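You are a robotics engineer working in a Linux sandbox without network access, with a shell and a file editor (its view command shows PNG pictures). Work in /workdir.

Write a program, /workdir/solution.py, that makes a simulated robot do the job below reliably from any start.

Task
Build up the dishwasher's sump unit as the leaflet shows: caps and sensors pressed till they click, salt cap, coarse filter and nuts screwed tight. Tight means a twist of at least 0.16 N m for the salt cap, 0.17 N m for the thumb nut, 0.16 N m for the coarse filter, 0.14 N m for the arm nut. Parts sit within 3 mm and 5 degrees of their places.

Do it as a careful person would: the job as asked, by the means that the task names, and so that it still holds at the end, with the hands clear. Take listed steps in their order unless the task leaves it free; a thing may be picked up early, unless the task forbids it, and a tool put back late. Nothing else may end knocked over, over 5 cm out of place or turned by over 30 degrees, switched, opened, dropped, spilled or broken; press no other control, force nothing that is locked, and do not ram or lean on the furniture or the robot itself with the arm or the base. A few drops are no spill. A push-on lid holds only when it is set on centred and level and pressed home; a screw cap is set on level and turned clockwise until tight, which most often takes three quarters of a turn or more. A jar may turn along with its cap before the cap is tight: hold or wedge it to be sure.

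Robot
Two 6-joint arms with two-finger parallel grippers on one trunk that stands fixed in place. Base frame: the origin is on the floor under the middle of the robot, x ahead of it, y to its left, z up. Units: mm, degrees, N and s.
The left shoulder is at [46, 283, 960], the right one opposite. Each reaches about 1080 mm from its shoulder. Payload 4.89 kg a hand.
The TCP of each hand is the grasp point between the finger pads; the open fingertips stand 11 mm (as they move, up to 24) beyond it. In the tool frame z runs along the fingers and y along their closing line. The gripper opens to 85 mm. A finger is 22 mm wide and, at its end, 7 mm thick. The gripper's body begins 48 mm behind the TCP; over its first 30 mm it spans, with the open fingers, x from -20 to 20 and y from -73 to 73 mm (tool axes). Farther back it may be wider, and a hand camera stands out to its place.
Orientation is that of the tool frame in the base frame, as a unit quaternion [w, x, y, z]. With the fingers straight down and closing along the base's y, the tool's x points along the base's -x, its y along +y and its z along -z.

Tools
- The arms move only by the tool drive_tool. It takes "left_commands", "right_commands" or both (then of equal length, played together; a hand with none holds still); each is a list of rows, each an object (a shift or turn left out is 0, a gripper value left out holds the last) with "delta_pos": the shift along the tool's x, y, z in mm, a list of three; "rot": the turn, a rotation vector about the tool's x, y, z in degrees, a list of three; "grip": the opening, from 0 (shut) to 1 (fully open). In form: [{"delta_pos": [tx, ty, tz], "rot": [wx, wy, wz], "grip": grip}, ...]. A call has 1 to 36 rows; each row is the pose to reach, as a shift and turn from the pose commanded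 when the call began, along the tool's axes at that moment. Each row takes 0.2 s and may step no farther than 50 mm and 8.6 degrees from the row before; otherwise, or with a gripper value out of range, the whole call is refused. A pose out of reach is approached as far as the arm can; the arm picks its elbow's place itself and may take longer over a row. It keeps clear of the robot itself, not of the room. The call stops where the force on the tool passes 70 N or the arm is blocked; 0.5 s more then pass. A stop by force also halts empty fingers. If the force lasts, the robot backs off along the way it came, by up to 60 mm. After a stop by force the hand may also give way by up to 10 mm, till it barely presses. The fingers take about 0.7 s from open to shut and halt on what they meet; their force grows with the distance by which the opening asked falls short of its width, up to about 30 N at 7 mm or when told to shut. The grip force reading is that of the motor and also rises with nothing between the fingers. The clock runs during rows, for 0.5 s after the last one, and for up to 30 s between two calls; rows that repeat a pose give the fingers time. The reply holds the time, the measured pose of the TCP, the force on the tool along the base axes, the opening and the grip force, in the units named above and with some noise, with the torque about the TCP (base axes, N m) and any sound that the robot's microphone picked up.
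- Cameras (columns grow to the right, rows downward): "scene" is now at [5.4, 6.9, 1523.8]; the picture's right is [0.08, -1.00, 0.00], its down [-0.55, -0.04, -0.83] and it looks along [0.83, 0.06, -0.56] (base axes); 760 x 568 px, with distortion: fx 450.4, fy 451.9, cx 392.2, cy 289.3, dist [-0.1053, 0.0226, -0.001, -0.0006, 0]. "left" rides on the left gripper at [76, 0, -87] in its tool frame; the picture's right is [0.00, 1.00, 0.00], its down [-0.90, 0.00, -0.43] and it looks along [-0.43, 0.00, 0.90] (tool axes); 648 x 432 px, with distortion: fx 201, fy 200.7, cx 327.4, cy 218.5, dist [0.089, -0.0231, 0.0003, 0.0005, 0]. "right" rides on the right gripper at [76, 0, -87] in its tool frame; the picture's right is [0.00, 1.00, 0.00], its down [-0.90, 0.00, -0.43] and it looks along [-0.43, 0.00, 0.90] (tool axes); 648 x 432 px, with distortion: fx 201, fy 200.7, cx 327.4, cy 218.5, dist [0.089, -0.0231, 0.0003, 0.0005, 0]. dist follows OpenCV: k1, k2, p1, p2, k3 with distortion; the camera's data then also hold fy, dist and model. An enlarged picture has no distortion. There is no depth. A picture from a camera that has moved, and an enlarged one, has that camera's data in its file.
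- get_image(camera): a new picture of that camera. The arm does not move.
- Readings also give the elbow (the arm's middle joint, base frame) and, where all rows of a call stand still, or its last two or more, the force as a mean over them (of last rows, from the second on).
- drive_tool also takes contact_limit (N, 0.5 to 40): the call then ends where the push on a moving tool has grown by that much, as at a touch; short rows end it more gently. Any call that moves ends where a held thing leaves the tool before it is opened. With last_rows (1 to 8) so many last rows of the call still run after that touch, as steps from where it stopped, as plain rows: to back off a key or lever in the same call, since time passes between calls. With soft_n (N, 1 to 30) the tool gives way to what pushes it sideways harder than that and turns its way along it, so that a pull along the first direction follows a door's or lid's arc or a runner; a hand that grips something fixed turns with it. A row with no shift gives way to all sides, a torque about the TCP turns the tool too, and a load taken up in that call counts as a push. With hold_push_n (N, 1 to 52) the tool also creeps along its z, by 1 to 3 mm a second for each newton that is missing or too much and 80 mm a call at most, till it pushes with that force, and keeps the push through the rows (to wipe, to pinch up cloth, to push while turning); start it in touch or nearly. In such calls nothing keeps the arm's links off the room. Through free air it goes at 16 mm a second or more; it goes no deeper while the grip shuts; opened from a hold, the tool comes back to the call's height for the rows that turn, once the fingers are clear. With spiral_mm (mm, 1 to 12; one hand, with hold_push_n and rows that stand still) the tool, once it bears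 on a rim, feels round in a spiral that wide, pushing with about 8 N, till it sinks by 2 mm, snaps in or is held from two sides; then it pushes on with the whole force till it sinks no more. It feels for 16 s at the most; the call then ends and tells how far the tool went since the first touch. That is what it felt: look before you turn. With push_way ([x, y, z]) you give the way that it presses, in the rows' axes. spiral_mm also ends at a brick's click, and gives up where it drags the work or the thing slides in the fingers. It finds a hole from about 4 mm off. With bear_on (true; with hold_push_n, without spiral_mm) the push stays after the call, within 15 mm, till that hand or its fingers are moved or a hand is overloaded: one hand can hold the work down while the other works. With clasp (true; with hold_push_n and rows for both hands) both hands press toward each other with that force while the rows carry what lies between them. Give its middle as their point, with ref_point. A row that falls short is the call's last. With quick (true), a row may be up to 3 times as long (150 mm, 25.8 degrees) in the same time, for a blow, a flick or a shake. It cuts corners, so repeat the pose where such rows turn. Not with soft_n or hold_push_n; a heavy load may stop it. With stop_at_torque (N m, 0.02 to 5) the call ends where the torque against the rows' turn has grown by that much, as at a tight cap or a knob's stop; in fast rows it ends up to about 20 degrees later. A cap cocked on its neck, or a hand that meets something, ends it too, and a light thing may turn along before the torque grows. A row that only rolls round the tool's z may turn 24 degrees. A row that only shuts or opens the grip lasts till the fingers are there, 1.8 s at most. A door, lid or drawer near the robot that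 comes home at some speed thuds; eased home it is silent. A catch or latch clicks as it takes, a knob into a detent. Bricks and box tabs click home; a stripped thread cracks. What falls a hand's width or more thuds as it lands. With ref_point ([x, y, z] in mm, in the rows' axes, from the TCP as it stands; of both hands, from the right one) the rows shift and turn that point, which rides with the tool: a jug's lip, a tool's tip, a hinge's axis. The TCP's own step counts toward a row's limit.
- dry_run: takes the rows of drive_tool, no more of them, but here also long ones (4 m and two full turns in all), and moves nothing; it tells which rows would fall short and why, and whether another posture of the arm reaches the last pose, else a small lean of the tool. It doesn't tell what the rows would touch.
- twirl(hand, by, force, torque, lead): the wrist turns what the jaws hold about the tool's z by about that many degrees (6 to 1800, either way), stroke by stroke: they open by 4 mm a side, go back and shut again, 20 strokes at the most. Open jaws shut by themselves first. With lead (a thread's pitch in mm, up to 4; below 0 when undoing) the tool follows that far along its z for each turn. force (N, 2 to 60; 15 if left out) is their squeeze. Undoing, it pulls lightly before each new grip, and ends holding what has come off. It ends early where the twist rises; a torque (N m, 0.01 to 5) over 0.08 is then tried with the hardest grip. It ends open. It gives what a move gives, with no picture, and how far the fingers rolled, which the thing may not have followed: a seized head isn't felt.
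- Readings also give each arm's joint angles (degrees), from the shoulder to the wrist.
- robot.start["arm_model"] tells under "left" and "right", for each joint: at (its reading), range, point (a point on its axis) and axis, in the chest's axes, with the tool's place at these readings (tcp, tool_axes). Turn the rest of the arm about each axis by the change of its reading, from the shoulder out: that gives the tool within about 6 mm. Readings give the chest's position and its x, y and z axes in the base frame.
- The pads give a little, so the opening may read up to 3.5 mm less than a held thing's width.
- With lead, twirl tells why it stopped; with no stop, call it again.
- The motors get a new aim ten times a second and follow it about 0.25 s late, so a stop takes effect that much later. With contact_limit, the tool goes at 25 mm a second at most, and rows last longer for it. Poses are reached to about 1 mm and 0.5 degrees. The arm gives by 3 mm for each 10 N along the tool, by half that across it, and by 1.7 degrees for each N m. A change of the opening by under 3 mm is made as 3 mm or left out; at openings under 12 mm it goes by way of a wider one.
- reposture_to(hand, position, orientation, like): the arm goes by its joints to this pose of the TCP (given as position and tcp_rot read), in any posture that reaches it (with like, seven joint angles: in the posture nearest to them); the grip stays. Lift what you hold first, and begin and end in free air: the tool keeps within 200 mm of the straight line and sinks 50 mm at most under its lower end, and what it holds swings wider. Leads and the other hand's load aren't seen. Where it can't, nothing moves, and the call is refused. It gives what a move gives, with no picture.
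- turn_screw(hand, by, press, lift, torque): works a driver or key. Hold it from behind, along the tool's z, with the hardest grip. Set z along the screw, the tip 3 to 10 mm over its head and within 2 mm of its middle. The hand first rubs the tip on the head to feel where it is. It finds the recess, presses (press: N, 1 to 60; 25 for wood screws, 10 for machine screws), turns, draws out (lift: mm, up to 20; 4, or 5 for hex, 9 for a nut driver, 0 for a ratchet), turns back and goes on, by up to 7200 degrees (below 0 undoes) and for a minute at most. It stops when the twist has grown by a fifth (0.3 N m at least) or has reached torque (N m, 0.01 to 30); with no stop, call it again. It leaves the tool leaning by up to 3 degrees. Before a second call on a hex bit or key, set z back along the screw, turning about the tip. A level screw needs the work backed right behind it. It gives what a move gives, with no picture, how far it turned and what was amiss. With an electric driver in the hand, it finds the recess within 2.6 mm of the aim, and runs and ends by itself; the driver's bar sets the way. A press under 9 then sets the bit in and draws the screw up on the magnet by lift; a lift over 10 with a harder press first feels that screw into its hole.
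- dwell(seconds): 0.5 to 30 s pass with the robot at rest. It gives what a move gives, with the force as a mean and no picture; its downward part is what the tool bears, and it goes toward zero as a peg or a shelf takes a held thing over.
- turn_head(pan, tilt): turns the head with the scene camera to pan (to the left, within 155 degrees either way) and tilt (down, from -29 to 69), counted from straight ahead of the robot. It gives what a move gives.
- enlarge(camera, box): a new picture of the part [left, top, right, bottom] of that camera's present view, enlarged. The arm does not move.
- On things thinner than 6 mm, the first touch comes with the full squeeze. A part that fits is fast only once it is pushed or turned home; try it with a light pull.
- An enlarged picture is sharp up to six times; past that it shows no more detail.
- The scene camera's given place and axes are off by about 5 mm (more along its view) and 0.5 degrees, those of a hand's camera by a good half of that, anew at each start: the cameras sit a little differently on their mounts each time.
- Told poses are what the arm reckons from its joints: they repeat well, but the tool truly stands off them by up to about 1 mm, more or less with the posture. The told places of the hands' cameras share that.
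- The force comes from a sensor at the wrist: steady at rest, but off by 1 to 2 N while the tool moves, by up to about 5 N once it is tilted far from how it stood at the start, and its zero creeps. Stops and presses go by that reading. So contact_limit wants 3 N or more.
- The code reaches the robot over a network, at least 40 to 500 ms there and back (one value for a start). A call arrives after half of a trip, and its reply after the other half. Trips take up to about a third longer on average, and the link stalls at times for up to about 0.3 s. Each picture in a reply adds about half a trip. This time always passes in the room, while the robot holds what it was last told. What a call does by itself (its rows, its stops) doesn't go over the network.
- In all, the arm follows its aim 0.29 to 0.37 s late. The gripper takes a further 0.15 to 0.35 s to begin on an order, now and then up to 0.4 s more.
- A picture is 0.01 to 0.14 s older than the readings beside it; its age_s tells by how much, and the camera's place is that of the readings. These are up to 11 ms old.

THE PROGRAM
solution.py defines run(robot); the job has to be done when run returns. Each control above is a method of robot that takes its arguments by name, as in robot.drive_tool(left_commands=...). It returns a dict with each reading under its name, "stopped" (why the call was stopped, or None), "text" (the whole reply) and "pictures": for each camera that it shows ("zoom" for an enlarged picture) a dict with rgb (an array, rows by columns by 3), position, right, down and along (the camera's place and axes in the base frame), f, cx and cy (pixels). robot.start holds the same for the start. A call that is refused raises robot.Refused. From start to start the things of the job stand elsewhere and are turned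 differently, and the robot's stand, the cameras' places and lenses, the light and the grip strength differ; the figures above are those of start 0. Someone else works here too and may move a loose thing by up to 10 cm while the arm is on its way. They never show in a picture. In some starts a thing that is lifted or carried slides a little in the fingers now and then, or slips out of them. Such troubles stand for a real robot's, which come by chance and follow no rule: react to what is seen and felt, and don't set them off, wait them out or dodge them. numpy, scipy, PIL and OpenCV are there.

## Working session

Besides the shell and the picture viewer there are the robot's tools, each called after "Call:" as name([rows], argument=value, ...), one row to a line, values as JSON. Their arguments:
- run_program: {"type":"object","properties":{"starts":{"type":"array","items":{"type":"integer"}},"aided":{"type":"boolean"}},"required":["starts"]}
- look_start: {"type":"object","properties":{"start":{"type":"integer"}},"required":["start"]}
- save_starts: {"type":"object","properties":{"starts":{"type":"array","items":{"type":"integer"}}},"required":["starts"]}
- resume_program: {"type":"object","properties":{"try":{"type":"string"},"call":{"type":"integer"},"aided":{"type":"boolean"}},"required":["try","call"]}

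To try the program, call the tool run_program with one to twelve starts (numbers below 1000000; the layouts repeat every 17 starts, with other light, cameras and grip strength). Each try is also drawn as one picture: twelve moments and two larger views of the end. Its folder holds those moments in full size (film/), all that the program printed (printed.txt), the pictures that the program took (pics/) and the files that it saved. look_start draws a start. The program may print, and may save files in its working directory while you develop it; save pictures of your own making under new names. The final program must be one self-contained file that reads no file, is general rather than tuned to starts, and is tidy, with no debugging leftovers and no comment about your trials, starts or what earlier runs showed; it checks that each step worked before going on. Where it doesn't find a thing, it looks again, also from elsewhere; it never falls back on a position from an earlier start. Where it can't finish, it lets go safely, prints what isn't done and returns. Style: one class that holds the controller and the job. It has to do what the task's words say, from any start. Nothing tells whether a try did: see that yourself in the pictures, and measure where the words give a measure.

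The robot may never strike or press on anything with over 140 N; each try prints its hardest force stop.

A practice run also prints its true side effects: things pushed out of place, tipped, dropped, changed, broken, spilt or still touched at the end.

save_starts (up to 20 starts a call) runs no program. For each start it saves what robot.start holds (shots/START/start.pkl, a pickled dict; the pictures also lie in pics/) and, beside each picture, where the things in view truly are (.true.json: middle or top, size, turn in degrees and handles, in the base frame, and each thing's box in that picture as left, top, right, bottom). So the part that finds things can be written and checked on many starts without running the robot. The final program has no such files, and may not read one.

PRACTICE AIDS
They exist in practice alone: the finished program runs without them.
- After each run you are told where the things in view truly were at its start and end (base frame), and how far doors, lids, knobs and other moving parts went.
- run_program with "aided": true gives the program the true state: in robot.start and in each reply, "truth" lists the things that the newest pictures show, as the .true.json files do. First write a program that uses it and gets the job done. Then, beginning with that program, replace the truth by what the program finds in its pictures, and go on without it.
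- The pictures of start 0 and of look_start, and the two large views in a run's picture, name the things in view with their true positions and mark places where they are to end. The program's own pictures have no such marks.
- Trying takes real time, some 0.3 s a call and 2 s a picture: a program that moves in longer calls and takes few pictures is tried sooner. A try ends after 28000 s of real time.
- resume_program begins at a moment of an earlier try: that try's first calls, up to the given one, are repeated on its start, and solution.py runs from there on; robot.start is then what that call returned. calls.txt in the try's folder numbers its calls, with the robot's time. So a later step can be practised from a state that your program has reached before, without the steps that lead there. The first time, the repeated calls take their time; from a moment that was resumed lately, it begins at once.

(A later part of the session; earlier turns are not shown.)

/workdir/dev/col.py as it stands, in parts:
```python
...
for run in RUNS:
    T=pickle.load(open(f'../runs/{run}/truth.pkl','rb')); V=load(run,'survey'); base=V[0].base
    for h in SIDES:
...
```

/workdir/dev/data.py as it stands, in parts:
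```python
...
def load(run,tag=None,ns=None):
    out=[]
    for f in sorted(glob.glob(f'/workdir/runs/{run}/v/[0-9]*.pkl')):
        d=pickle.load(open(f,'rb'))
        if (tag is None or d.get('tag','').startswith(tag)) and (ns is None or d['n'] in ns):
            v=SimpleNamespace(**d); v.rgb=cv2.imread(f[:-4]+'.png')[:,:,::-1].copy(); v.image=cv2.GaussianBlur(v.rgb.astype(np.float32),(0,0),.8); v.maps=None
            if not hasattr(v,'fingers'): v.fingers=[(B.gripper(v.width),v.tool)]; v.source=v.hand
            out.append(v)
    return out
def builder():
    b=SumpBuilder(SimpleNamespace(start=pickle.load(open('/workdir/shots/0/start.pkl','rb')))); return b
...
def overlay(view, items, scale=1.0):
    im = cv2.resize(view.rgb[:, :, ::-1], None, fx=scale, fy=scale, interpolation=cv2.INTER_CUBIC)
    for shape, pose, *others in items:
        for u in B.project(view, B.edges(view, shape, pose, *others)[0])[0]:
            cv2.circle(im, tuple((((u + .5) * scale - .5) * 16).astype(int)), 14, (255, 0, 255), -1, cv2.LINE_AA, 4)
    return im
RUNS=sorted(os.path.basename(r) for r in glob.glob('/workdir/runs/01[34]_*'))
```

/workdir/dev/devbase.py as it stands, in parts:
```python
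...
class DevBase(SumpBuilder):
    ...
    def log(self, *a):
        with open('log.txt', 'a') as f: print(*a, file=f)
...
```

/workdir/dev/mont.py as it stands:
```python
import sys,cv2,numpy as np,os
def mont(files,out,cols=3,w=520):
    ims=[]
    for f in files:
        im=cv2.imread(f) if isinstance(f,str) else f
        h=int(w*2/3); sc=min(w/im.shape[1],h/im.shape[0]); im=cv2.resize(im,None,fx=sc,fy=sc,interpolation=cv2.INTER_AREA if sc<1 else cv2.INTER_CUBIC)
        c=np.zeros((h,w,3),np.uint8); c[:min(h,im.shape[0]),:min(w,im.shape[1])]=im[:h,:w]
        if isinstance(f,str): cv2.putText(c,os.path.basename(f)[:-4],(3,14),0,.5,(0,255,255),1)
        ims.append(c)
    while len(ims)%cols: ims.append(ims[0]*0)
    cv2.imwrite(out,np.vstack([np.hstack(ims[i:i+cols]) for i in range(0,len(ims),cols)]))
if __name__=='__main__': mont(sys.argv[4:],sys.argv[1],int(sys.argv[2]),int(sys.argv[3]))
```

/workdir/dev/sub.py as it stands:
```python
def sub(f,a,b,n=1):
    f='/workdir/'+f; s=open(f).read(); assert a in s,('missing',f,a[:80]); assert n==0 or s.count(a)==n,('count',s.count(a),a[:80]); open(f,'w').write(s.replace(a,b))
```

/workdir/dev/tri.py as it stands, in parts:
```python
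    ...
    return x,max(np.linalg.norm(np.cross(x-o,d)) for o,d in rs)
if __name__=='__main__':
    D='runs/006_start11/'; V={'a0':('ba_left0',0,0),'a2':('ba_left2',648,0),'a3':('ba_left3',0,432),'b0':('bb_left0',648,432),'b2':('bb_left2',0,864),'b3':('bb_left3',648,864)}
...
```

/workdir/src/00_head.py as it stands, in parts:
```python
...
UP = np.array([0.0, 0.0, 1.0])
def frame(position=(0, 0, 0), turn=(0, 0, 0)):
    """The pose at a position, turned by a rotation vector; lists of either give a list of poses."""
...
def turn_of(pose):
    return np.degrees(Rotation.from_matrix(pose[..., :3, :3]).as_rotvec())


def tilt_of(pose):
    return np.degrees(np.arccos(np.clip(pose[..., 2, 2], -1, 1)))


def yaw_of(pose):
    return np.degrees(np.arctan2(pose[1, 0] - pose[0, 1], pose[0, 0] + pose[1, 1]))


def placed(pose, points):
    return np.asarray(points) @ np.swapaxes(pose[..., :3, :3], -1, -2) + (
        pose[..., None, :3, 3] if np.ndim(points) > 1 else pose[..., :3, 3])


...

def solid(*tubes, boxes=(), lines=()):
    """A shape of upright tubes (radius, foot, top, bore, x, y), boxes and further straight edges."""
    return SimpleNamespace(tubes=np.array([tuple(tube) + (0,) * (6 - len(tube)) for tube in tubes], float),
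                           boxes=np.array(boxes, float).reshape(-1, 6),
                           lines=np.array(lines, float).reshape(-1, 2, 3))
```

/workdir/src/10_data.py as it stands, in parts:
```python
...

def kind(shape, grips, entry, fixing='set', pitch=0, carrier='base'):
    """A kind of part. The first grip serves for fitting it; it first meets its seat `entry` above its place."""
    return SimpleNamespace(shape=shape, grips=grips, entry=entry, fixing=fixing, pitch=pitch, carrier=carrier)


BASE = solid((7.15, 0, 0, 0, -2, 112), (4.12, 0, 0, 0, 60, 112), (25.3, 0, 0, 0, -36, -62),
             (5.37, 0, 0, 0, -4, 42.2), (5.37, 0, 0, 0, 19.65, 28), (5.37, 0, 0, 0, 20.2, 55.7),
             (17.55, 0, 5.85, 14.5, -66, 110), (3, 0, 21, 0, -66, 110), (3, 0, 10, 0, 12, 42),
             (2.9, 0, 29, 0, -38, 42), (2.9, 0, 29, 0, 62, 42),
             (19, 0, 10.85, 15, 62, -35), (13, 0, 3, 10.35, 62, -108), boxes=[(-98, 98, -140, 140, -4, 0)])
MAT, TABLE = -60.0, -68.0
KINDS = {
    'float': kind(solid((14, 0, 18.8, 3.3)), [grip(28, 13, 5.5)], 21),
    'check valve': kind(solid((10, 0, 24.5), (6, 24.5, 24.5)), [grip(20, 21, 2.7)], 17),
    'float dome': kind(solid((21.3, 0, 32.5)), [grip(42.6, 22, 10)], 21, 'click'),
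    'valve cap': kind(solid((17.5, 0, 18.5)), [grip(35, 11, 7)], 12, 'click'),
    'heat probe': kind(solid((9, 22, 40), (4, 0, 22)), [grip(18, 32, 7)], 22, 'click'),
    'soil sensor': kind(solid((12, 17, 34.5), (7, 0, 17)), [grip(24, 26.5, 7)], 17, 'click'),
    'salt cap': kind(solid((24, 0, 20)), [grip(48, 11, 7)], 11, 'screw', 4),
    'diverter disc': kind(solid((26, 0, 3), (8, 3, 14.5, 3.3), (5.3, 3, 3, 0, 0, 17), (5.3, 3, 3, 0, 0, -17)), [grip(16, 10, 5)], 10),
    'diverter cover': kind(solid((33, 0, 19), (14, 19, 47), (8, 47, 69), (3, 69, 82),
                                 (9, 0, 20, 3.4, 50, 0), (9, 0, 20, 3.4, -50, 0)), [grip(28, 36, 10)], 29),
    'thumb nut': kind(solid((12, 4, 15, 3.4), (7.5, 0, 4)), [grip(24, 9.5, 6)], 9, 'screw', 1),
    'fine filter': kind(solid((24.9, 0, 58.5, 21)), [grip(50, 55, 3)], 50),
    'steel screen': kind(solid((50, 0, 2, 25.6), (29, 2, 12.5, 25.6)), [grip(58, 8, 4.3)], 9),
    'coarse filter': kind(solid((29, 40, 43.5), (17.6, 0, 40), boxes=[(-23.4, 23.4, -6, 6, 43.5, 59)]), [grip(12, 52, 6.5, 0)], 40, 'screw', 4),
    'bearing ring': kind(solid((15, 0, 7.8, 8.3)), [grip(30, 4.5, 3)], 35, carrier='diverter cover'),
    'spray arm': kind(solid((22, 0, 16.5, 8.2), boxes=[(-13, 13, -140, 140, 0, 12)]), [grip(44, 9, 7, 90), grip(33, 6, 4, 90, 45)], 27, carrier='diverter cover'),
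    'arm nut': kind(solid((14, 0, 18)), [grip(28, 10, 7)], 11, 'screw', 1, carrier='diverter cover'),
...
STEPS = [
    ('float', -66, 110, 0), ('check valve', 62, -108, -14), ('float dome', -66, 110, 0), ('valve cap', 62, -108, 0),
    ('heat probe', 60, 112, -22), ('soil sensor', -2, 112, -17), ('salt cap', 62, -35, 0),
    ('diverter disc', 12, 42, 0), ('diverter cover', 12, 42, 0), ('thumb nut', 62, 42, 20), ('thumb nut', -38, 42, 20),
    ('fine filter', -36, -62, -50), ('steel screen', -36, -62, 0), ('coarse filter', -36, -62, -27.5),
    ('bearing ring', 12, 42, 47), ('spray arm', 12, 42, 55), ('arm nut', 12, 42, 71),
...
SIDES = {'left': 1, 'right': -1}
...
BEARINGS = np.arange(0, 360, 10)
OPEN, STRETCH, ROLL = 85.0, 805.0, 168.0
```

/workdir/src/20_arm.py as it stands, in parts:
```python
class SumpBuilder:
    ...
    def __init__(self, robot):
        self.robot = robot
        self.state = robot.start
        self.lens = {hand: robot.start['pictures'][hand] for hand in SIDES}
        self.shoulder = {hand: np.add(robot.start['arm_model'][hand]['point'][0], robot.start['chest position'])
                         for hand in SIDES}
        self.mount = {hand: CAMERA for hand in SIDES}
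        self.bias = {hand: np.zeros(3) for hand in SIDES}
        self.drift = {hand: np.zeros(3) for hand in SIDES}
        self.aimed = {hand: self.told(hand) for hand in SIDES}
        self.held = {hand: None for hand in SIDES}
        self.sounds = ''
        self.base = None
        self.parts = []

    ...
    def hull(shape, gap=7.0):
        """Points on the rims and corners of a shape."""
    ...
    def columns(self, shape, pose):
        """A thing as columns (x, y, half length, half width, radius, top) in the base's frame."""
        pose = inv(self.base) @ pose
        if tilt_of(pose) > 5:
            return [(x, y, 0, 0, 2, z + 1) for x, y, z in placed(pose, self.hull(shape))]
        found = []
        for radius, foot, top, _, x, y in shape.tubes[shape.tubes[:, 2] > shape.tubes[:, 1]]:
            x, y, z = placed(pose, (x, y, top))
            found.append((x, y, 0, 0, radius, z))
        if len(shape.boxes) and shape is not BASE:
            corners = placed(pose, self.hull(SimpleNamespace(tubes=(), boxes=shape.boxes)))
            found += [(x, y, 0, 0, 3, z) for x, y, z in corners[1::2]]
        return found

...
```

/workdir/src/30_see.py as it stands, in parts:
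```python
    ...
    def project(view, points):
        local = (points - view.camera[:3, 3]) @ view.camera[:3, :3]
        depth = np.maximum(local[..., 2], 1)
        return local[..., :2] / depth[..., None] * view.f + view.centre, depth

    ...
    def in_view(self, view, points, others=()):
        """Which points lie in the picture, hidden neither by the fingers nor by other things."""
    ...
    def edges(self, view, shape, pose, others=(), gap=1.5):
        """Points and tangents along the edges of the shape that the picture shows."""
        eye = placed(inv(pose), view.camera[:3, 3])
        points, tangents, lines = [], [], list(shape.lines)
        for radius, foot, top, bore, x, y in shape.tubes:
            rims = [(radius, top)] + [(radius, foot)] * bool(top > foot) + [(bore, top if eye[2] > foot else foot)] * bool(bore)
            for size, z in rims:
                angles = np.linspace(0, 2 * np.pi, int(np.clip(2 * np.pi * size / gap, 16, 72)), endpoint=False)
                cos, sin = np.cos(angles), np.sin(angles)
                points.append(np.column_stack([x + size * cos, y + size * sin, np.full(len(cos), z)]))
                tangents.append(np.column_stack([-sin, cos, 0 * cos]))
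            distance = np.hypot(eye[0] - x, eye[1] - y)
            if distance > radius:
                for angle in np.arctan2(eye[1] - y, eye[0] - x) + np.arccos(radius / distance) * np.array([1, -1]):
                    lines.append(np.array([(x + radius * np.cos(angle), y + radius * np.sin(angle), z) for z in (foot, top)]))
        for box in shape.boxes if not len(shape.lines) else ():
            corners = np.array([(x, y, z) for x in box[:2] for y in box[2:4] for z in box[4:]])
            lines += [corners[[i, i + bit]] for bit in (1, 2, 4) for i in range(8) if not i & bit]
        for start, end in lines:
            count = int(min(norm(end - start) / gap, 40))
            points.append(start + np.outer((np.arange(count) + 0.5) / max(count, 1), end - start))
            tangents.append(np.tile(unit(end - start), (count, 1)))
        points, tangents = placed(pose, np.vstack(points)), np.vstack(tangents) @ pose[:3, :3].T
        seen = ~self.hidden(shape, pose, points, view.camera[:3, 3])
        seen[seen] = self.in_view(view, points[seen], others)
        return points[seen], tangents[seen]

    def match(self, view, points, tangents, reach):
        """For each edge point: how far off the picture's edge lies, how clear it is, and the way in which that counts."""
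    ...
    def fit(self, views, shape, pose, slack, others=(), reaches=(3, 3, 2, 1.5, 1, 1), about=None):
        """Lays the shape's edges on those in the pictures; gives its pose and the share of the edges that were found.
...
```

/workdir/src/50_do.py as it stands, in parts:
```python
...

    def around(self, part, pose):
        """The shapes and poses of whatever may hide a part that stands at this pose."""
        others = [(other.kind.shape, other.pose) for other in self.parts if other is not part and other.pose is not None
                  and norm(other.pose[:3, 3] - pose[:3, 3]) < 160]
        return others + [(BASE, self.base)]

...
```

```bash
cd /workdir && cat > src/35_find.py <<'EOF'
    # ---- Finding things

    @staticmethod
    def maps(view, cell, point):
        """The picture at about `cell` mm a pixel near a point: its scale, its edges by direction, all edges, its colours."""
        factor = int(np.clip(round(cell * view.f / norm(point - view.camera[:3, 3])), 1, 8))
        if factor not in view.maps:
            image = cv2.resize(view.image, None, fx=1 / factor, fy=1 / factor, interpolation=cv2.INTER_AREA)
            dx, dy = (cv2.Sobel(image, cv2.CV_32F, k, 1 - k, scale=1 / 8) for k in (1, 0))
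            energy = (dx * dx + dy * dy).sum(2) / (np.sqrt(image.mean(2)) + 3) ** 2
            strength = energy / (energy + 0.15) * (energy > 0.5 * cv2.dilate(energy, np.ones((3, 3))))
            angle = np.arctan2(2 * (dx * dy).sum(2), (dx * dx - dy * dy).sum(2))
            layers = [cv2.dilate(strength * np.maximum(np.cos(angle - k * np.pi / 6), 0) ** 3, np.ones((3, 3))) for k in range(12)]
            layers = [cv2.GaussianBlur(layer, (0, 0), 0.7) - 0.5 * cv2.blur(layer, (21, 21)) for layer in layers]
            view.maps[factor] = factor, np.array(layers), strength, tint(image)
        return view.maps[factor]

    @staticmethod
    def sample(layers, pixels, factor, index=0):
        columns, rows = np.moveaxis(((pixels + 0.5) / factor).astype(int), -1, 0)
        return layers[index, np.clip(rows, 0, layers.shape[1] - 1), np.clip(columns, 0, layers.shape[2] - 1)]

    def likeness(self, view, kind, tints):
        """How well colours in a picture agree with that of a kind of part."""
        spread = 0.08 + 0.25 * norm(kind.colour[:2])
        return np.exp(-0.5 * (((tints - self.grey[view.source] - kind.colour) / (spread, spread, 0.6)) ** 2).sum(-1))

    def colour_share(self, views, kind, pose, shifts=np.zeros((1, 3)), others=()):
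        """How much of the part's body has the part's colour in the pictures, for each shift of the pose."""
        points, found = placed(pose, kind.body), [np.zeros((2, len(shifts)))]
        for view in views:
            factor, _, _, tints = self.maps(view, 0.8, pose[:3, 3])
            pixels = self.project(view, points[self.in_view(view, points, others)][:, None] + shifts)[0]
            found.append(self.likeness(view, kind, self.sample(tints[None], pixels, factor)))
        return np.vstack(found).mean(0)

    def scan(self, views, shape, pose, shifts, cell=0.8):
        """How well the shape's edges meet those in the pictures, for each shift of the pose."""
        found = [np.zeros((8, len(shifts)))]
        for view in views:
            factor, layers, _, _ = self.maps(view, cell, pose[:3, 3])
            points, tangents = self.edges(view, shape, pose, gap=5 * cell)
            pixels = self.project(view, points)[0]
            along = self.project(view, points + 0.01 * tangents)[0] - pixels
            index = np.round(np.arctan2(along[:, 0], -along[:, 1]) * 12 / np.pi).astype(int) % 12
            moved = self.project(view, pose[:3, 3] + shifts)[0] - self.project(view, pose[:3, 3])[0]
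            found.append(self.sample(layers, pixels[:, None] + moved, factor, index[:, None]))
        return np.vstack(found).mean(0)

    def ground(self, points):
        """The height of the plate or else of the mat under the points."""
        local = placed(inv(self.base), points)
        return self.base[2, 3] + MAT * ((abs(local[..., 0]) > 98) | (abs(local[..., 1]) > 140))

    def seeds(self, views, part, spots, count):
        """The spots at which the pictures show the most edges around a patch of the part's colour."""
        radius, foot, top = part.kind.shape.tubes[0, :3]
        others, signs = self.around(part), []
        points = np.vstack([np.column_stack([spots[:, :2], self.ground(spots) + height]) for height in ((foot + top) / 2, 8)])
        for view in views:
            seen = self.in_view(view, points, others)
            signs.append(np.where(seen, 0.0, np.nan))
            if seen.any():
                middle = points[seen].mean(0)
                factor, _, strength, tints = self.maps(view, 1.6, middle)
                size = radius * view.f / factor / norm(middle - view.camera[:3, 3])
                patches = cv2.GaussianBlur(self.likeness(view, part.kind, tints), (0, 0), 0.55 * size)
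                patches = patches ** 2 * cv2.GaussianBlur(strength, (0, 0), 0.9 * size)
                signs[-1][seen] = self.sample(patches[None], self.project(view, points[seen])[0], factor)
        signs = np.nansum(np.sqrt(signs), 0) / (np.isfinite(signs).sum(0) + 0.5)
        for other in self.parts:
            if other is not part and other.pose is not None:
                signs[self.inside(other, points)] = 0
        seeds, least = [], 0.3 * signs.max()
        while len(seeds) < count and signs.max() > least:
            seeds.append(points[signs.argmax()])
            signs[norm(points[:, :2] - seeds[-1][:2], axis=1) < radius + 10] = 0
        return seeds

    @staticmethod
    def inside(part, points):
        """Which points lie within the upright outline of a part, at about its height."""
        x, y, z = placed(inv(part.pose), points).T
        shape, within = part.kind.shape, False
        for radius, foot, top, _, cx, cy in shape.tubes:
            within |= (np.hypot(x - cx, y - cy) < radius + 3) & (z > foot - 25) & (z < top + 25)
        for x0, x1, y0, y1, z0, z1 in shape.boxes:
            within |= (x > x0 - 5) & (x < x1 + 5) & (y > y0 - 5) & (y < y1 + 5) & (z > z0 - 25) & (z < z1 + 25)
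        return within

    def settle(self, views, part, pose, upright):
        """Fits a part from a rough pose; gives the pose and how sure the match is."""
        kind, others = part.kind, self.around(part, pose)
        spin = 0 if kind.round else 10
        about = frame(placed(pose, kind.body.mean(0)), turn_of(pose))
        pose, score = self.fit(views, kind.shape, pose, (4, 4, 0, 0, 0, spin) if upright else (4, 4, 4, 12, 12, spin),
                               others, about=about)
        return pose, score * min(1, self.colour_share(views, kind, pose, others=others)[0] / 0.45)

    def guesses(self, views, part, seed, tilts, reach):
        """The best ways in which the part may rest at a seed with one of the tilts, as (sureness, pose)."""
        kind, middle, shifts, found = part.kind, part.kind.body.mean(0), lattice(reach, reach, 2), []
        views = [view for view in views if self.in_view(view, seed[None])[0]]
        for tilt in tilts:
            for heading in np.linspace(0, 2 * np.pi, max(1, round(24 * np.sin(np.radians(tilt)))), endpoint=False):
                pose = frame(turn=(tilt * np.cos(heading), tilt * np.sin(heading), 0))
                pose[:2, 3] = (seed - placed(pose, middle))[:2]
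                pose[2, 3] = self.ground(seed) - placed(pose, self.hull(kind.core))[:, 2].min() - 5 * bool(tilt)
                scores = self.scan(views, kind.core, pose, shifts) * np.sqrt(self.colour_share(views, kind, pose, shifts))
                found.append((scores.max(), frame(shifts[scores.argmax()]) @ pose))
        best = []
        for _, pose in sorted(found, key=lambda entry: -entry[0])[:4]:
            if not kind.round:
                spins = pose @ frame(turn=np.outer(np.arange(0, 180, min(10, 250 / kind.length)), UP))
                pose = max(spins, key=lambda spun: self.scan(views, kind.shape, spun, lattice(2, 2, 2)).max())
            best.append(self.settle(views, part, pose, len(tilts) == 1)[::-1])
        return best

    def search(self, views, parts, spots):
        """Finds the parts at the spots that the pictures show: first those that stand upright, then the others."""
        for tilts, count, least in (((0,), 6, 0.6), (TILTS, 3, 0.3)):
            found = []
            for part in {part.name: part for part in parts if part.pose is None}.values():
                for seed in self.seeds(views, part, spots, count):
                    found += [(*guess, part.name) for guess in self.guesses(views, part, seed, tilts, 14)]
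            for score, pose, name in sorted(found, key=lambda entry: -entry[0]):
                part = next((part for part in parts if part.name == name and part.pose is None), None)
                body = placed(pose, KINDS[name].body.mean(0)[None])
                if part and score > least and not any(self.inside(other, body)[0] for other in self.parts if other.pose is not None):
                    part.pose, part.score = pose, score

EOF
cat > /tmp/e.py <<'EOF'
import sys; sys.path.insert(0,'/workdir/dev')
from sub import sub
sub('src/00_head.py','''def solid(''','''def lattice(length, breadth, step):
    """Level shifts `step` apart, up to `length` along x and `breadth` along y either way."""
    return np.array([(x, y, 0.0) for x in np.arange(-length, length + 0.01, step) for y in np.arange(-breadth, breadth + 0.01, step)])


def tint(rgb):
    """Colours as the logarithms of red to green, of blue to green and of brightness."""
    red, green, blue = np.moveaxis(np.log(rgb + 8), -1, 0)
    return np.stack([red - green, blue - green, (red + green + blue) / 3], -1)


def solid(''')
sub('src/30_see.py','maps=None','maps={}')
sub('dev/data.py','v.maps=None','v.maps={}')
s=open('/workdir/src/10_data.py').read()
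a=s.index('def kind('); b=s.index('BASE =')
s=s[:a]+'''def kind(colour, shape, grips, entry, fixing='set', pitch=0, carrier='base'):
    """A kind of part. Its colour is that of its first tube, as a tint against the base's plate.
    The first grip serves for fitting it; it first meets its seat `entry` above its place."""
    radius, foot, top, bore = shape.tubes[0, :4]
    angles, ring = np.radians(np.arange(0, 360, 20)), (radius + bore) / 2 if bore else 0.62 * radius
    body = np.column_stack([ring * np.cos(angles), ring * np.sin(angles), foot + (top - foot) * np.resize((0.3, 0.8), 18)])
    core = solid(*[tube for tube in shape.tubes if not tube[4:].any()])
    length = max(abs(shape.tubes[:, 4:]).max(), abs(shape.boxes[:, :4]).max(initial=0))
    return SimpleNamespace(colour=np.array(colour), shape=shape, core=core, body=body, length=length, round=not length,
                           grips=grips, entry=entry, fixing=fixing, pitch=pitch, carrier=carrier)


'''+s[b:]
C={'float':(0.03,-0.79,0),'check valve':(0.89,-0.06,-0.8),'float dome':(0.03,-0.02,-0.9),'valve cap':(-0.02,0,0.4),'heat probe':(-0.4,-0.43,-0.6),
'soil sensor':(0.42,-0.74,-0.2),'salt cap':(-0.26,0.33,-0.1),'diverter disc':(-0.57,0,-0.3),'diverter cover':(0,-0.02,0.25),'thumb nut':(0.1,-0.65,-0.1),
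'fine filter':(-0.04,0.04,-0.7),'steel screen':(0,-0.04,0.1),'coarse filter':(-0.26,0.29,-0.3),'bearing ring':(0.85,-0.08,-0.4),'spray arm':(-0.03,0.02,0.4),'arm nut':(0.02,0,-1.1)}
for n,c in C.items():
    assert f"    '{n}': kind(solid" in s; s=s.replace(f"    '{n}': kind(solid",f"    '{n}': kind({c}, solid")
s=s.replace("OPEN, STRETCH","TILTS = (0, 15, 30, 45, 60, 75, 90, 105, 180)\nOPEN, STRETCH")
open('/workdir/src/10_data.py','w').write(s)
sub('src/50_do.py','''    def around(self, part, pose):
        """The shapes and poses of whatever may hide a part that stands at this pose."""
        others = [(other.kind.shape, other.pose) for other in self.parts if other is not part and other.pose is not None
                  and norm(other.pose[:3, 3] - pose[:3, 3]) < 160]''','''    def around(self, part, pose=None):
        """The shapes and poses of whatever may hide a part that stands at this pose, or anywhere."""
        others = [(other.kind.shape, other.pose) for other in self.parts if other is not part and other.pose is not None
                  and (pose is None or norm(other.pose[:3, 3] - pose[:3, 3]) < 100 + other.kind.length)]''')
sub('src/20_arm.py',"        self.sounds = ''\n","        self.grey = {}\n        self.sounds = ''\n")
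EOF
python3 /tmp/e.py && cd dev && cat > find1.py <<'EOF'
from data import *
def prep(run):
    b=builder(); V=load(run,'survey'); b.base=V[0].base
    for h in SIDES:
        pl=[]
        for v in V:
            if v.source==h:
                g=placed(b.base,lattice(90,130,10)); g=g[b.in_view(v,g)]; u=b.project(v,g)[0].astype(int); pl+=list(tint(v.image[u[:,1],u[:,0]]))
        b.grey[h]=np.median(pl,0)
    b.parts=[SimpleNamespace(name=n,kind=KINDS[n],pose=None,done=False,score=0) for n,*_ in STEPS]
    return b,V,pickle.load(open(f'../runs/{run}/truth.pkl','rb'))
def report(b,T):
    out=[]
    for p in b.parts:
        if p.pose is None: out.append(f'**{p.name} MISSING'); continue
        c=placed(p.pose,(0,0,max(p.kind.shape.tubes[:,2].max(),p.kind.shape.boxes[:,5].max(initial=0))/2)); ts=[t for t in T if t['name']==p.name]
        if not ts: out.append(f'[{p.name} {p.score:.2f} {(c-b.base[:3,3]).round()} t{tilt_of(p.pose):.0f}]'); continue
        t=min(ts,key=lambda t:norm(c-t['centre'])); e=norm(c-t['centre'])
        bad=e>5 or abs(tilt_of(p.pose)-t['tilt'])>8
        out.append(f"**{p.name} {p.score:.2f} e{e:.0f} t{tilt_of(p.pose):.0f}/{t['tilt']}" if bad else f"{p.name.split()[0][:4]} {p.score:.2f}"+(f" t{tilt_of(p.pose):.0f}/{t['tilt']}" if t['tilt'] or tilt_of(p.pose)>1 else ''))
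    print(' | '.join(out),flush=True)
if __name__=='__main__':
  for run in [r for r in RUNS if len(sys.argv)<2 or r.split('start')[1] in sys.argv[1:]]:
    b,V,T=prep(run); t0=time.time()
    b.search(V,b.parts,placed(b.base,lattice(190,520,5)+(-50,0,0)))
    print(run,f'{time.time()-t0:.0f}s',end=' '); report(b,T)
    pickle.dump([(p.name,p.pose) for p in b.parts],open(f'/tmp/found_{run}.pkl','wb'))
EOF
python3 find1.py 0 9
```

```text
013_start0 54s floa 0.77 | chec 0.69 | floa 0.63 t1/0 | **valve cap 0.34 e305 t177/0 | **heat probe 0.46 e15 t13/90 | soil 0.67 | **salt cap 0.39 e165 t78/0 | dive 0.72 | dive 0.74 | thum 0.66 | thum 0.54 t43/37 | **fine filter 0.48 e313 t89/0 | **steel screen MISSING | **coarse filter 0.43 e237 t89/0 | bear 0.77 t19/19 | **spray arm 0.30 e118 t103/0 | [arm nut 0.72 [-67. 112.   9.] t0]
013_start9 54s floa 0.72 | chec 0.51 t1/0 | floa 0.66 | **valve cap 0.42 e339 t76/0 | **heat probe 0.49 e6 t10/0 | soil 0.71 | **salt cap 0.44 e677 t76/0 | dive 0.68 | dive 0.73 | thum 0.73 | thum 0.80 t12/14 | **fine filter 0.48 e334 t91/0 | **steel screen 0.31 e490 t104/0 | **coarse filter 0.33 e700 t88/76 | bear 0.72 | **spray arm 0.32 e169 t105/0 | [arm nut 0.72 [-68. 112.   9.] t0]
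```

```bash
cd /workdir/dev && cat > /tmp/t.py <<'EOF'
import sys; sys.path.insert(0,'/workdir/dev')
from find1 import *
b,V,T=prep('013_start0'); spots=placed(b.base,lattice(190,520,5)+(-50,0,0))
for p in b.parts:
    if p.name in('valve cap','salt cap','fine filter','steel screen','coarse filter','spray arm','heat probe'):
        t0=time.time(); S=b.seeds(V,p,spots,8); t1=time.time(); t=[t for t in T if t['name']==p.name][0]
        print(p.name,[tuple(int(x) for x in (s-b.base[:3,3])[:2]) for s in S],'true',(t['centre']-b.base[:3,3]).round(),f'{t1-t0:.2f}')
        g=b.guesses(V,p,np.array(t['centre']),(0,),14); t2=time.time(); print('   ',[(round(s,2),(q[:3,3]-b.base[:3,3]).round()) for s,q in g],b.colour_share(V,p.kind,g[0][1]),f'{t2-t1:.2f}')
EOF
python3 /tmp/t.py
```

```text
valve cap [(-155, 119), (-30, 114), (-154, -120), (-85, 74), (69, 260), (-160, 24), (-34, -115), (-154, -380)] true [-155. -183.  -52.] 0.41
    [(np.float64(0.66), array([-155., -185.,  -60.]))] [0.83] 0.40
heat probe [(-50, 164), (140, -479)] true [-58. 177. -52.] 0.22
    [(np.float64(0.43), array([-58., 166., -60.]))] [0.47] 0.06
salt cap [(-25, 364), (-49, -250), (-60, 219), (-119, -140), (10, -369), (-169, -150), (-170, 149), (-10, 299)] true [  52. -367.  -51.] 0.25
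    [(np.float64(0.5), array([  51., -370.,  -60.]))] [0.66] 0.02
fine filter [(-70, 114), (-160, 199), (-19, -110), (-65, 79), (-10, 129), (-35, 104), (45, -19), (5, -134)] true [ -95. -221.  -32.] 0.23
    [(np.float64(0.63), array([ -95., -223.,  -60.]))] [0.4] 0.04
steel screen [(-40, 94), (0, -94), (-59, -105), (45, -54), (34, 90), (44, 10), (-5, 44), (-75, 44)] true [-118. -365.  -55.] 0.33
    [(np.float64(0.64), array([-119., -367.,  -60.]))] [0.64] 0.04
coarse filter [(-60, 224), (-25, 364), (-119, -140), (-5, 304), (-79, -280), (-40, 324), (-120, 144), (-35, 254)] true [  84. -279.  -31.] 0.23
    [(np.float64(0.54), array([  84., -281.,  -60.]))] [0.5] 0.07
spray arm [(-155, 114), (-30, 114), (-154, -115), (-85, 79), (-160, 24), (-34, -115), (-85, 114), (-155, 79)] true [-155.    2.  -53.] 0.23
    [(np.float64(0.36), array([-155.,   -1.,  -60.]))] [0.91] 0.24
```

```bash
cd /workdir/dev && cat > /tmp/t.py <<'EOF'
import sys; sys.path.insert(0,'/workdir/dev')
from data import *
import collections
D=collections.defaultdict(list)
for run in sorted(os.listdir('../runs')):
    if run[:3] in('010','011','012'):
        for f in sorted(glob.glob(f'../runs/{run}/v/[0-9]*.pkl')):
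            d=pickle.load(open(f,'rb'))
            if d['fits'] and d['fits'][0][0]!='base': D[d['fits'][0][0]].append((run,d['n'],round(d['width'])))
pickle.dump(dict(D),open('close.pkl','wb'))
ims=[]
for n in ('heat probe','soil sensor','salt cap','check valve','valve cap','fine filter','steel screen','coarse filter','thumb nut','arm nut','spray arm','bearing ring'):
    print(n,len(D[n]))
    c=[x for x in D[n] if x[2]<=KINDS[n].grips[0].width+1] or D[n]
    run,k,w=c[1 if len(c)>1 else 0] if n not in('arm nut','spray arm','bearing ring') else D[n][0]
    v=load(run,ns=[k])[0]; ims.append(overlay(v,[(KINDS[n].shape,v.fits[-1][1])]))
mont(ims,'/tmp/m.png',3,560)
EOF
python3 /tmp/t.py
```

```text
heat probe 4
soil sensor 4
salt cap 8
check valve 4
valve cap 4
fine filter 6
steel screen 6
coarse filter 6
thumb nut 12
arm nut 6
spray arm 8
bearing ring 8
```

View /tmp/m.png

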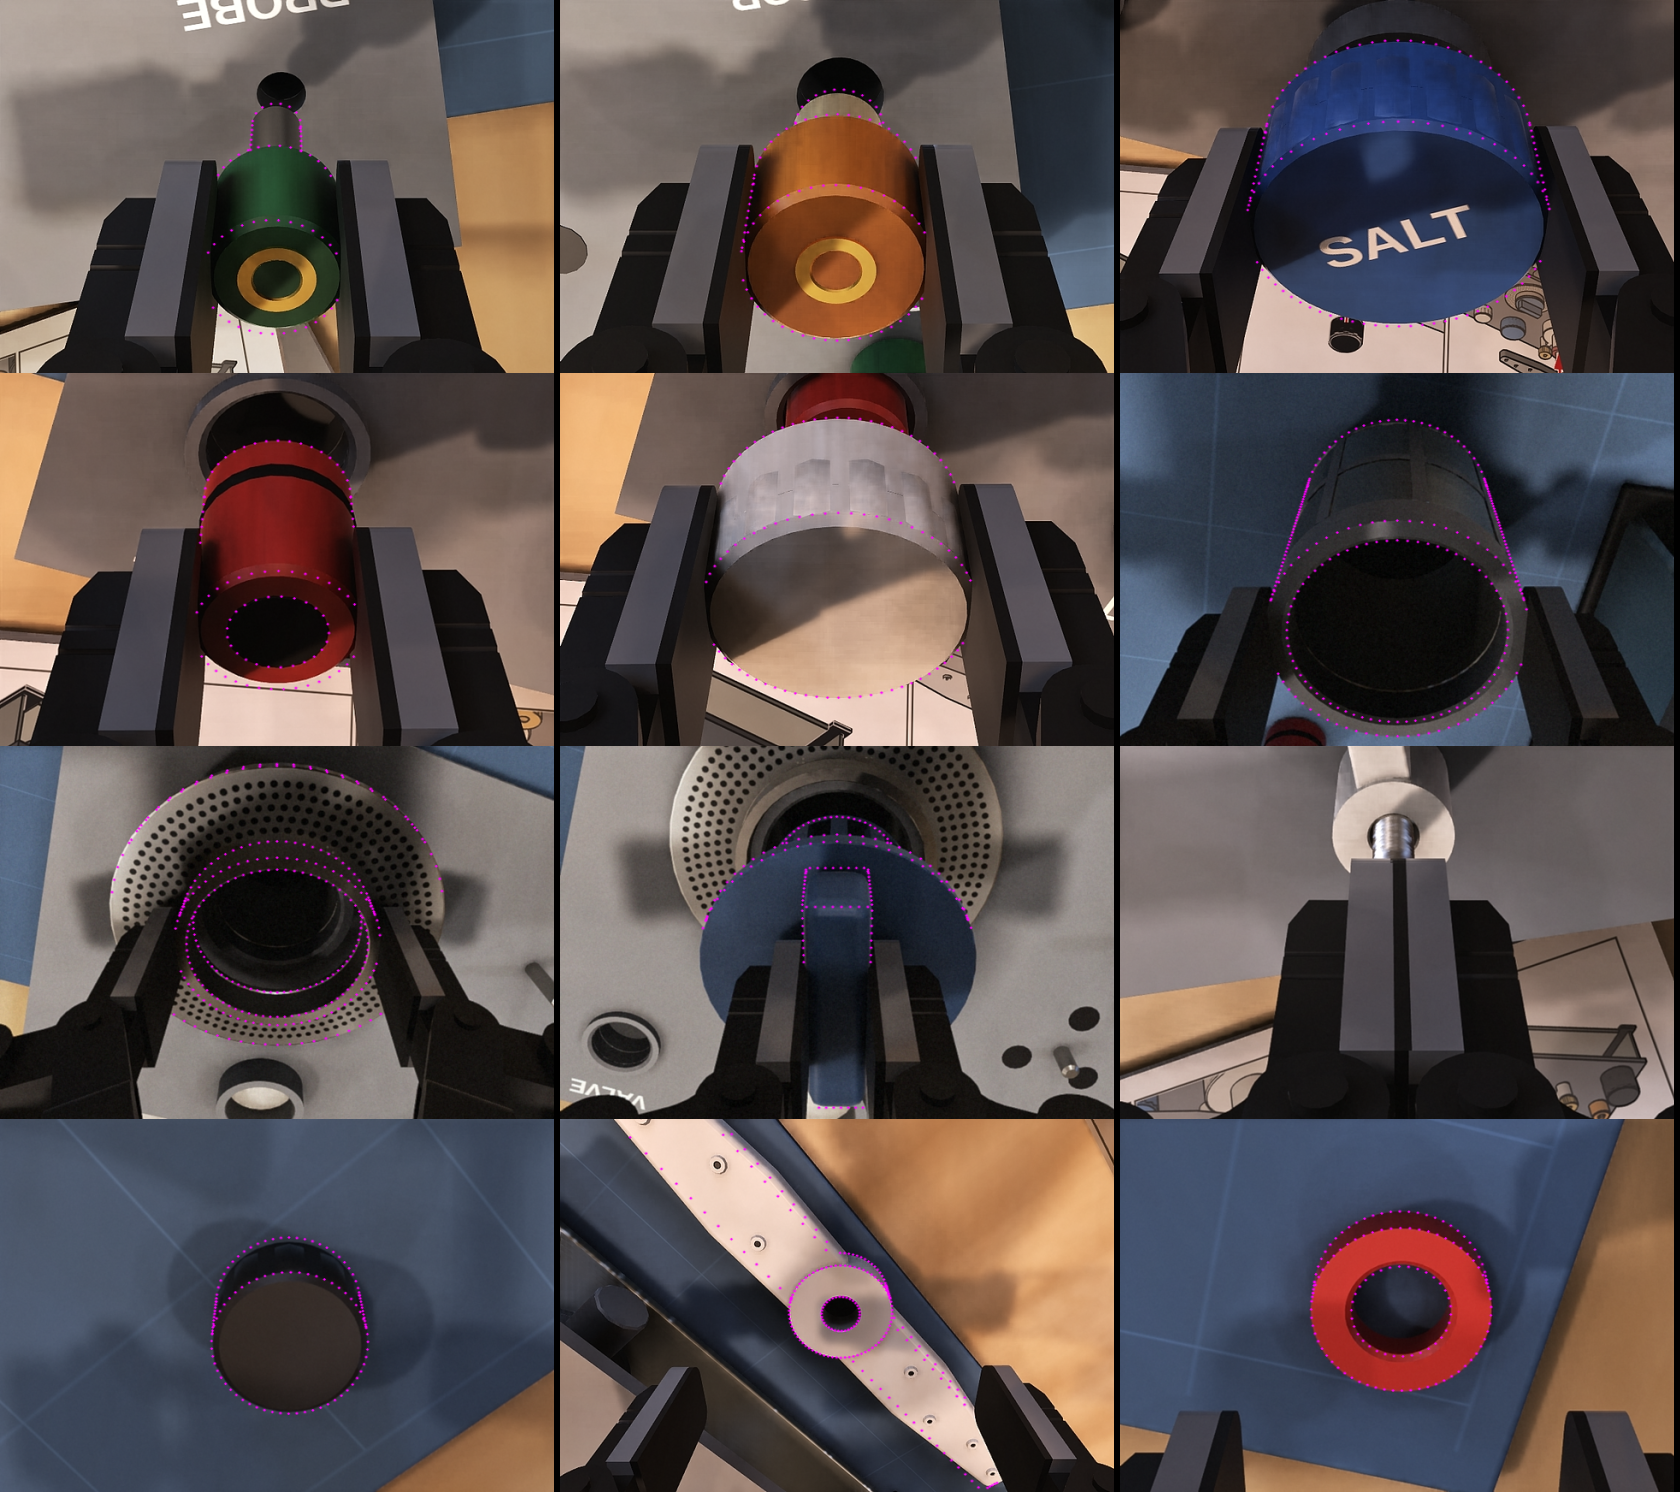

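```bash
cd /workdir && cat > /tmp/e.py <<'EOF'
import sys; sys.path.insert(0,'/workdir/dev')
from sub import sub
sub('src/00_head.py','''def solid(*tubes, boxes=(), lines=()):
    """A shape of upright tubes (radius, foot, top, bore, x, y), boxes and further straight edges."""''','''def solid(*tubes, bevel=0, boxes=(), lines=()):
    """A shape of upright tubes (radius, foot, top, bore, x, y) and boxes. The first tube's top may bear a bevel;
    lines, if any, are the edges seen in place of those of the boxes."""''')
sub('src/00_head.py','''for tube in tubes], float),
''','''for tube in tubes], float), bevel=bevel,
''')
sub('src/30_see.py','''                points.append(np.column_stack([x + size * cos, y + size * sin, np.full(len(cos), z)]))
''','''                facing = (eye[0] - x) * cos + (eye[1] - y) * sin - size
                inset = shape.bevel * (not points) * ((facing > 0) | (facing < z - eye[2]))
                points.append(np.column_stack([x + (size - inset) * cos, y + (size - inset) * sin, z + inset]))
''')
sub('src/30_see.py','''            rims = [(radius, top)] + [(radius, foot)] * bool(top > foot) + [(bore, top if eye[2] > foot else foot)] * bool(bore)
''','''            rims = [(radius, top)] + [(radius, foot)] * bool(top > foot)
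            rims += [(bore, top + shape.bevel if eye[2] > foot else foot)] * bool(bore)
''')
sub('src/20_arm.py',"x, y, z = placed(pose, (x, y, top))","x, y, z = placed(pose, (x, y, top + shape.bevel))")
sub('src/10_data.py',"if not tube[4:].any()])","if not tube[4:].any()], bevel=shape.bevel)")
EOF
python3 /tmp/e.py; cd dev; cat > dims.py <<'EOF'
from find1 import *
from scipy.optimize import minimize
D=pickle.load(open('close.pkl','rb'))
M={ # builder, start values
'float':(lambda r,t,b,f,bo:solid((r,f,t-b,bo),bevel=b),(14,18.8,.3,0,3.3)),
'check valve':(lambda r,t,b,f,bo:solid((r,f,t-b),(bo,t,t),bevel=b),(10,24.5,1,0,6)),
'float dome':(lambda r,t,b,f:solid((r,f,t-b),bevel=b),(21.3,32.5,.8,0)),
'valve cap':(lambda r,t,b,f:solid((r,f,t-b),bevel=b),(17.5,18.5,1,0)),
'heat probe':(lambda r,t,b,f,rs,ro,ri:solid((r,f,t-b),(rs,0,f),(ro,t,t,ri),bevel=b),(9,40,1,22,4,5,3.3)),
'soil sensor':(lambda r,t,b,f,rs,ro,ri:solid((r,f,t-b),(rs,0,f),(ro,t,t,ri),bevel=b),(12,34.5,1,17,7,5,3.3)),
'salt cap':(lambda r,t,b,f:solid((r,f,t-b),bevel=b),(24,20,1.2,0)),
'thumb nut':(lambda r,t,b,f,bo:solid((r,f,t-b,bo),(7.5,0,f),bevel=b),(12,15,.5,4,3.4)),
'fine filter':(lambda r,t,b,f,bo,rb:solid((r,f,t-b,bo),(rb,0,f,bo),bevel=b),(24.9,58.5,.3,50,21,24.5)),
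'steel screen':(lambda r,t,rc,tc,bo:solid((r,0,t,bo),(rc,t,tc,bo)),(50,2,29,12.5,25.6)),
'coarse filter':(lambda r,f,t,rb,l,w,tb:solid((r,f,t),(rb,0,f),boxes=[(-l,l,-w,w,t,tb)]),(29,40,43.5,17.6,23.4,6,58.5)),
'bearing ring':(lambda r,t,bo:solid((r,0,t,bo)),(15,7.8,9)),
'arm nut':(lambda r,t,b,f:solid((r,f,t-b),bevel=b),(14,18,1,0)),
'diverter disc':(lambda r,t,rb,tb,bo,rh,d:solid((r,0,t),(rb,t,tb,bo),(rh,t,t,0,0,d),(rh,t,t,0,0,-d)),(26,3,8,14.5,3.3,5.3,17)),
'diverter cover':(lambda r,t,b,r1,t1,r2,t2,t3,re,te:solid((r,0,t-b),(r1,t,t1),(r2,t1,t2),(3,t2,t3),(re,0,te,3.4,50,0),(re,0,te,3.4,-50,0),bevel=b),(33,19,.5,14,47,8,69,82,9,20)),
}
P={r:prep(r) for r in RUNS[:10:2]}
for name in sys.argv[1:] or M:
    mk,x0=M[name]; x0=np.array(x0,float); sets=[]; K=KINDS[name]; spin=0 if K.round else 3
    for r,(b,V,T) in P.items():
        for t in T:
            if t['name']==name and t['tilt']==0:
                p=frame((*t['centre'][:2],b.base[2,3]+MAT),(0,0,t['yaw']+(90 if name!='coarse filter' else 0))); W=[v for v in V if b.in_view(v,np.array([t['centre']]))[0]]
                sets.append([W,b.fit(W,K.shape,p,(3,3,0,0,0,spin),reaches=(4,3,2,1))[0],(1,1,0.05,0,0,spin),1,[(BASE,b.base)]])
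    seen=set()
    for run,k,w in D.get(name,[]):
        if (run,k) in seen or (name=='arm nut' and w<20): continue
        seen.add((run,k)); v=load(run,ns=[k])[0]; p=v.fits[-1][1]
        if abs(p[2,3]-v.base[2,3]-MAT)<2: p=frame((*p[:2,3],v.base[2,3]+MAT),UP*yaw_of(p)); sets.append([[v],p,(1,1,0.05,0,0,spin),2,[]])
        elif w<=K.grips[0].width+1: sets.append([[v],p,(1,1,0.05,0,0,spin),1,[]])
    def ev(x,upd=False):
        sh=mk(*x); tot=0
        for s in sets:
            p,_=B.fit(s[0],sh,s[1],s[2],s[4],reaches=(1.2,1))
            if upd: s[1]=p
            h=[]
            for v in s[0]:
                pt,tg=B.edges(v,sh,p,s[4])
                if len(pt): o,w,_=B.match(v,pt,tg,1.0); h+=list(w*np.exp(-(o/.35)**2))
            tot+=s[3]*sum(h)/(len(h)+5)
        return tot/sum(s[3] for s in sets)
    x=x0.copy(); best=ev(x,True); s0=best
    for step in (.8,.4,.4,.2):
        for i in range(len(x)):
            for sg in (1,-1):
                moved=False
                for _ in range(4):
                    y=x.copy(); y[i]+=sg*step
                    if y[i]<-.01: break
                    e=ev(y)
                    if e>best+.002: x,best,moved=y,e,True
                    else: break
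                if moved: break
        best=ev(x,True)
    print(name,len(sets),x0,'->',x,f'{s0:.2f}->{best:.2f}',flush=True)
EOF
(python3 dims.py float 'check valve' 'float dome' 'valve cap' 'heat probe' 'soil sensor' 'salt cap' 'thumb nut' > /tmp/d1.txt 2>&1 &) ; OMP_NUM_THREADS=1 python3 dims.py 'fine filter' 'steel screen' 'coarse filter' 'bearing ring' 'arm nut' 'diverter disc' 'diverter cover'; cat /tmp/d1.txt
```

```text
fine filter 10 [24.9 58.5  0.3 50.  21.  24.5] -> [25.1 58.1  0.1 50.  21.  24.5] 0.51->0.59
steel screen 10 [50.   2.  29.  12.5 25.6] -> [50.   2.8 29.  12.7 25.6] 0.58->0.62
coarse filter 10 [29.  40.  43.5 17.6 23.4  6.  58.5] -> [29.  40.2 43.5 18.4 23.4  5.8 58.3] 0.50->0.55
bearing ring 7 [15.   7.8  9. ] -> [15.   8.2  9.4] 0.68->0.82
arm nut 3 [14. 18.  1.  0.] -> [14.  17.4  1.2  0.8] 0.61->0.84
diverter disc 7 [26.   3.   8.  14.5  3.3  5.3 17. ] -> [26.   4.2  8.  15.1  3.3  5.3 17. ] 0.57->0.68
diverter cover 14 [33.  19.   0.5 14.  47.   8.  69.  82.   9.  20. ] -> [33.  20.2  1.3 14.  47.   8.  69.4 82.   9.  20. ] 0.62->0.66
float 8 [14.  18.8  0.3  0.   3.3] -> [14.  19.2  0.1  0.8  2.9] 0.59->0.66
check valve 8 [10.  24.5  1.   0.   6. ] -> [10.  24.7  1.   0.2  6. ] 0.62->0.63
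float dome 8 [21.3 32.5  0.8  0. ] -> [21.5 33.1  1.2  0.4] 0.52->0.71
valve cap 7 [17.5 18.5  1.   0. ] -> [17.5 19.7  1.4  0.8] 0.43->0.63
heat probe 6 [ 9.  40.   1.  22.   4.   5.   3.3] -> [ 9.  40.4  1.  22.6  3.4  5.   3.3] 0.53->0.57
soil sensor 8 [12.  34.5  1.  17.   7.   5.   3.3] -> [12.  34.7  1.  16.8  7.   5.   3.3] 0.57->0.59
salt cap 11 [24.  20.   1.2  0. ] -> [24.  20.   1.2  0. ] 0.63->0.67
thumb nut 16 [12.  15.   0.5  4.   3.4] -> [12.4 15.2  0.5  5.2  3.4] 0.47->0.65
```

```bash
cd /workdir/dev && cat > /tmp/t.py <<'EOF'
import sys; sys.path.insert(0,'/workdir/dev')
from find1 import *
b,V,T=prep('013_start9'); ims=[]
for v,z in ((V[2],11),(V[8],11)):
    X,Y=np.meshgrid(np.arange(-30,30,.2),np.arange(-150,150,.2),indexing='ij')
    u=b.project(v,placed(b.base,np.stack([X-155,Y-1,0*X+MAT+z],-1).reshape(-1,3)))[0].reshape(*X.shape,2).astype(np.float32)
    im=cv2.remap(v.rgb[:,:,::-1].copy(),u,None,cv2.INTER_CUBIC)
    for x in range(-20,21,10): im[(x+30)*5,::4]=(0,0,255)
    for y in range(-140,141,20): im[::4,(y+150)*5]=(0,0,255); cv2.putText(im,str(y),((y+150)*5,12),0,.4,(0,255,255))
    ims.append(im)
v=load('012_start28',ns=[30])[0]; w=load('012_start28',ns=[29])[0]
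r=np.hstack([w.rgb[:,:,::-1],v.rgb[:,:,::-1]]); c=np.zeros((r.shape[0],1500,3),np.uint8); c[:,:r.shape[1]]=r
cv2.imwrite('/tmp/m.png',np.vstack(ims+[c]))
EOF
python3 /tmp/t.py
```

```text
(no output)
```

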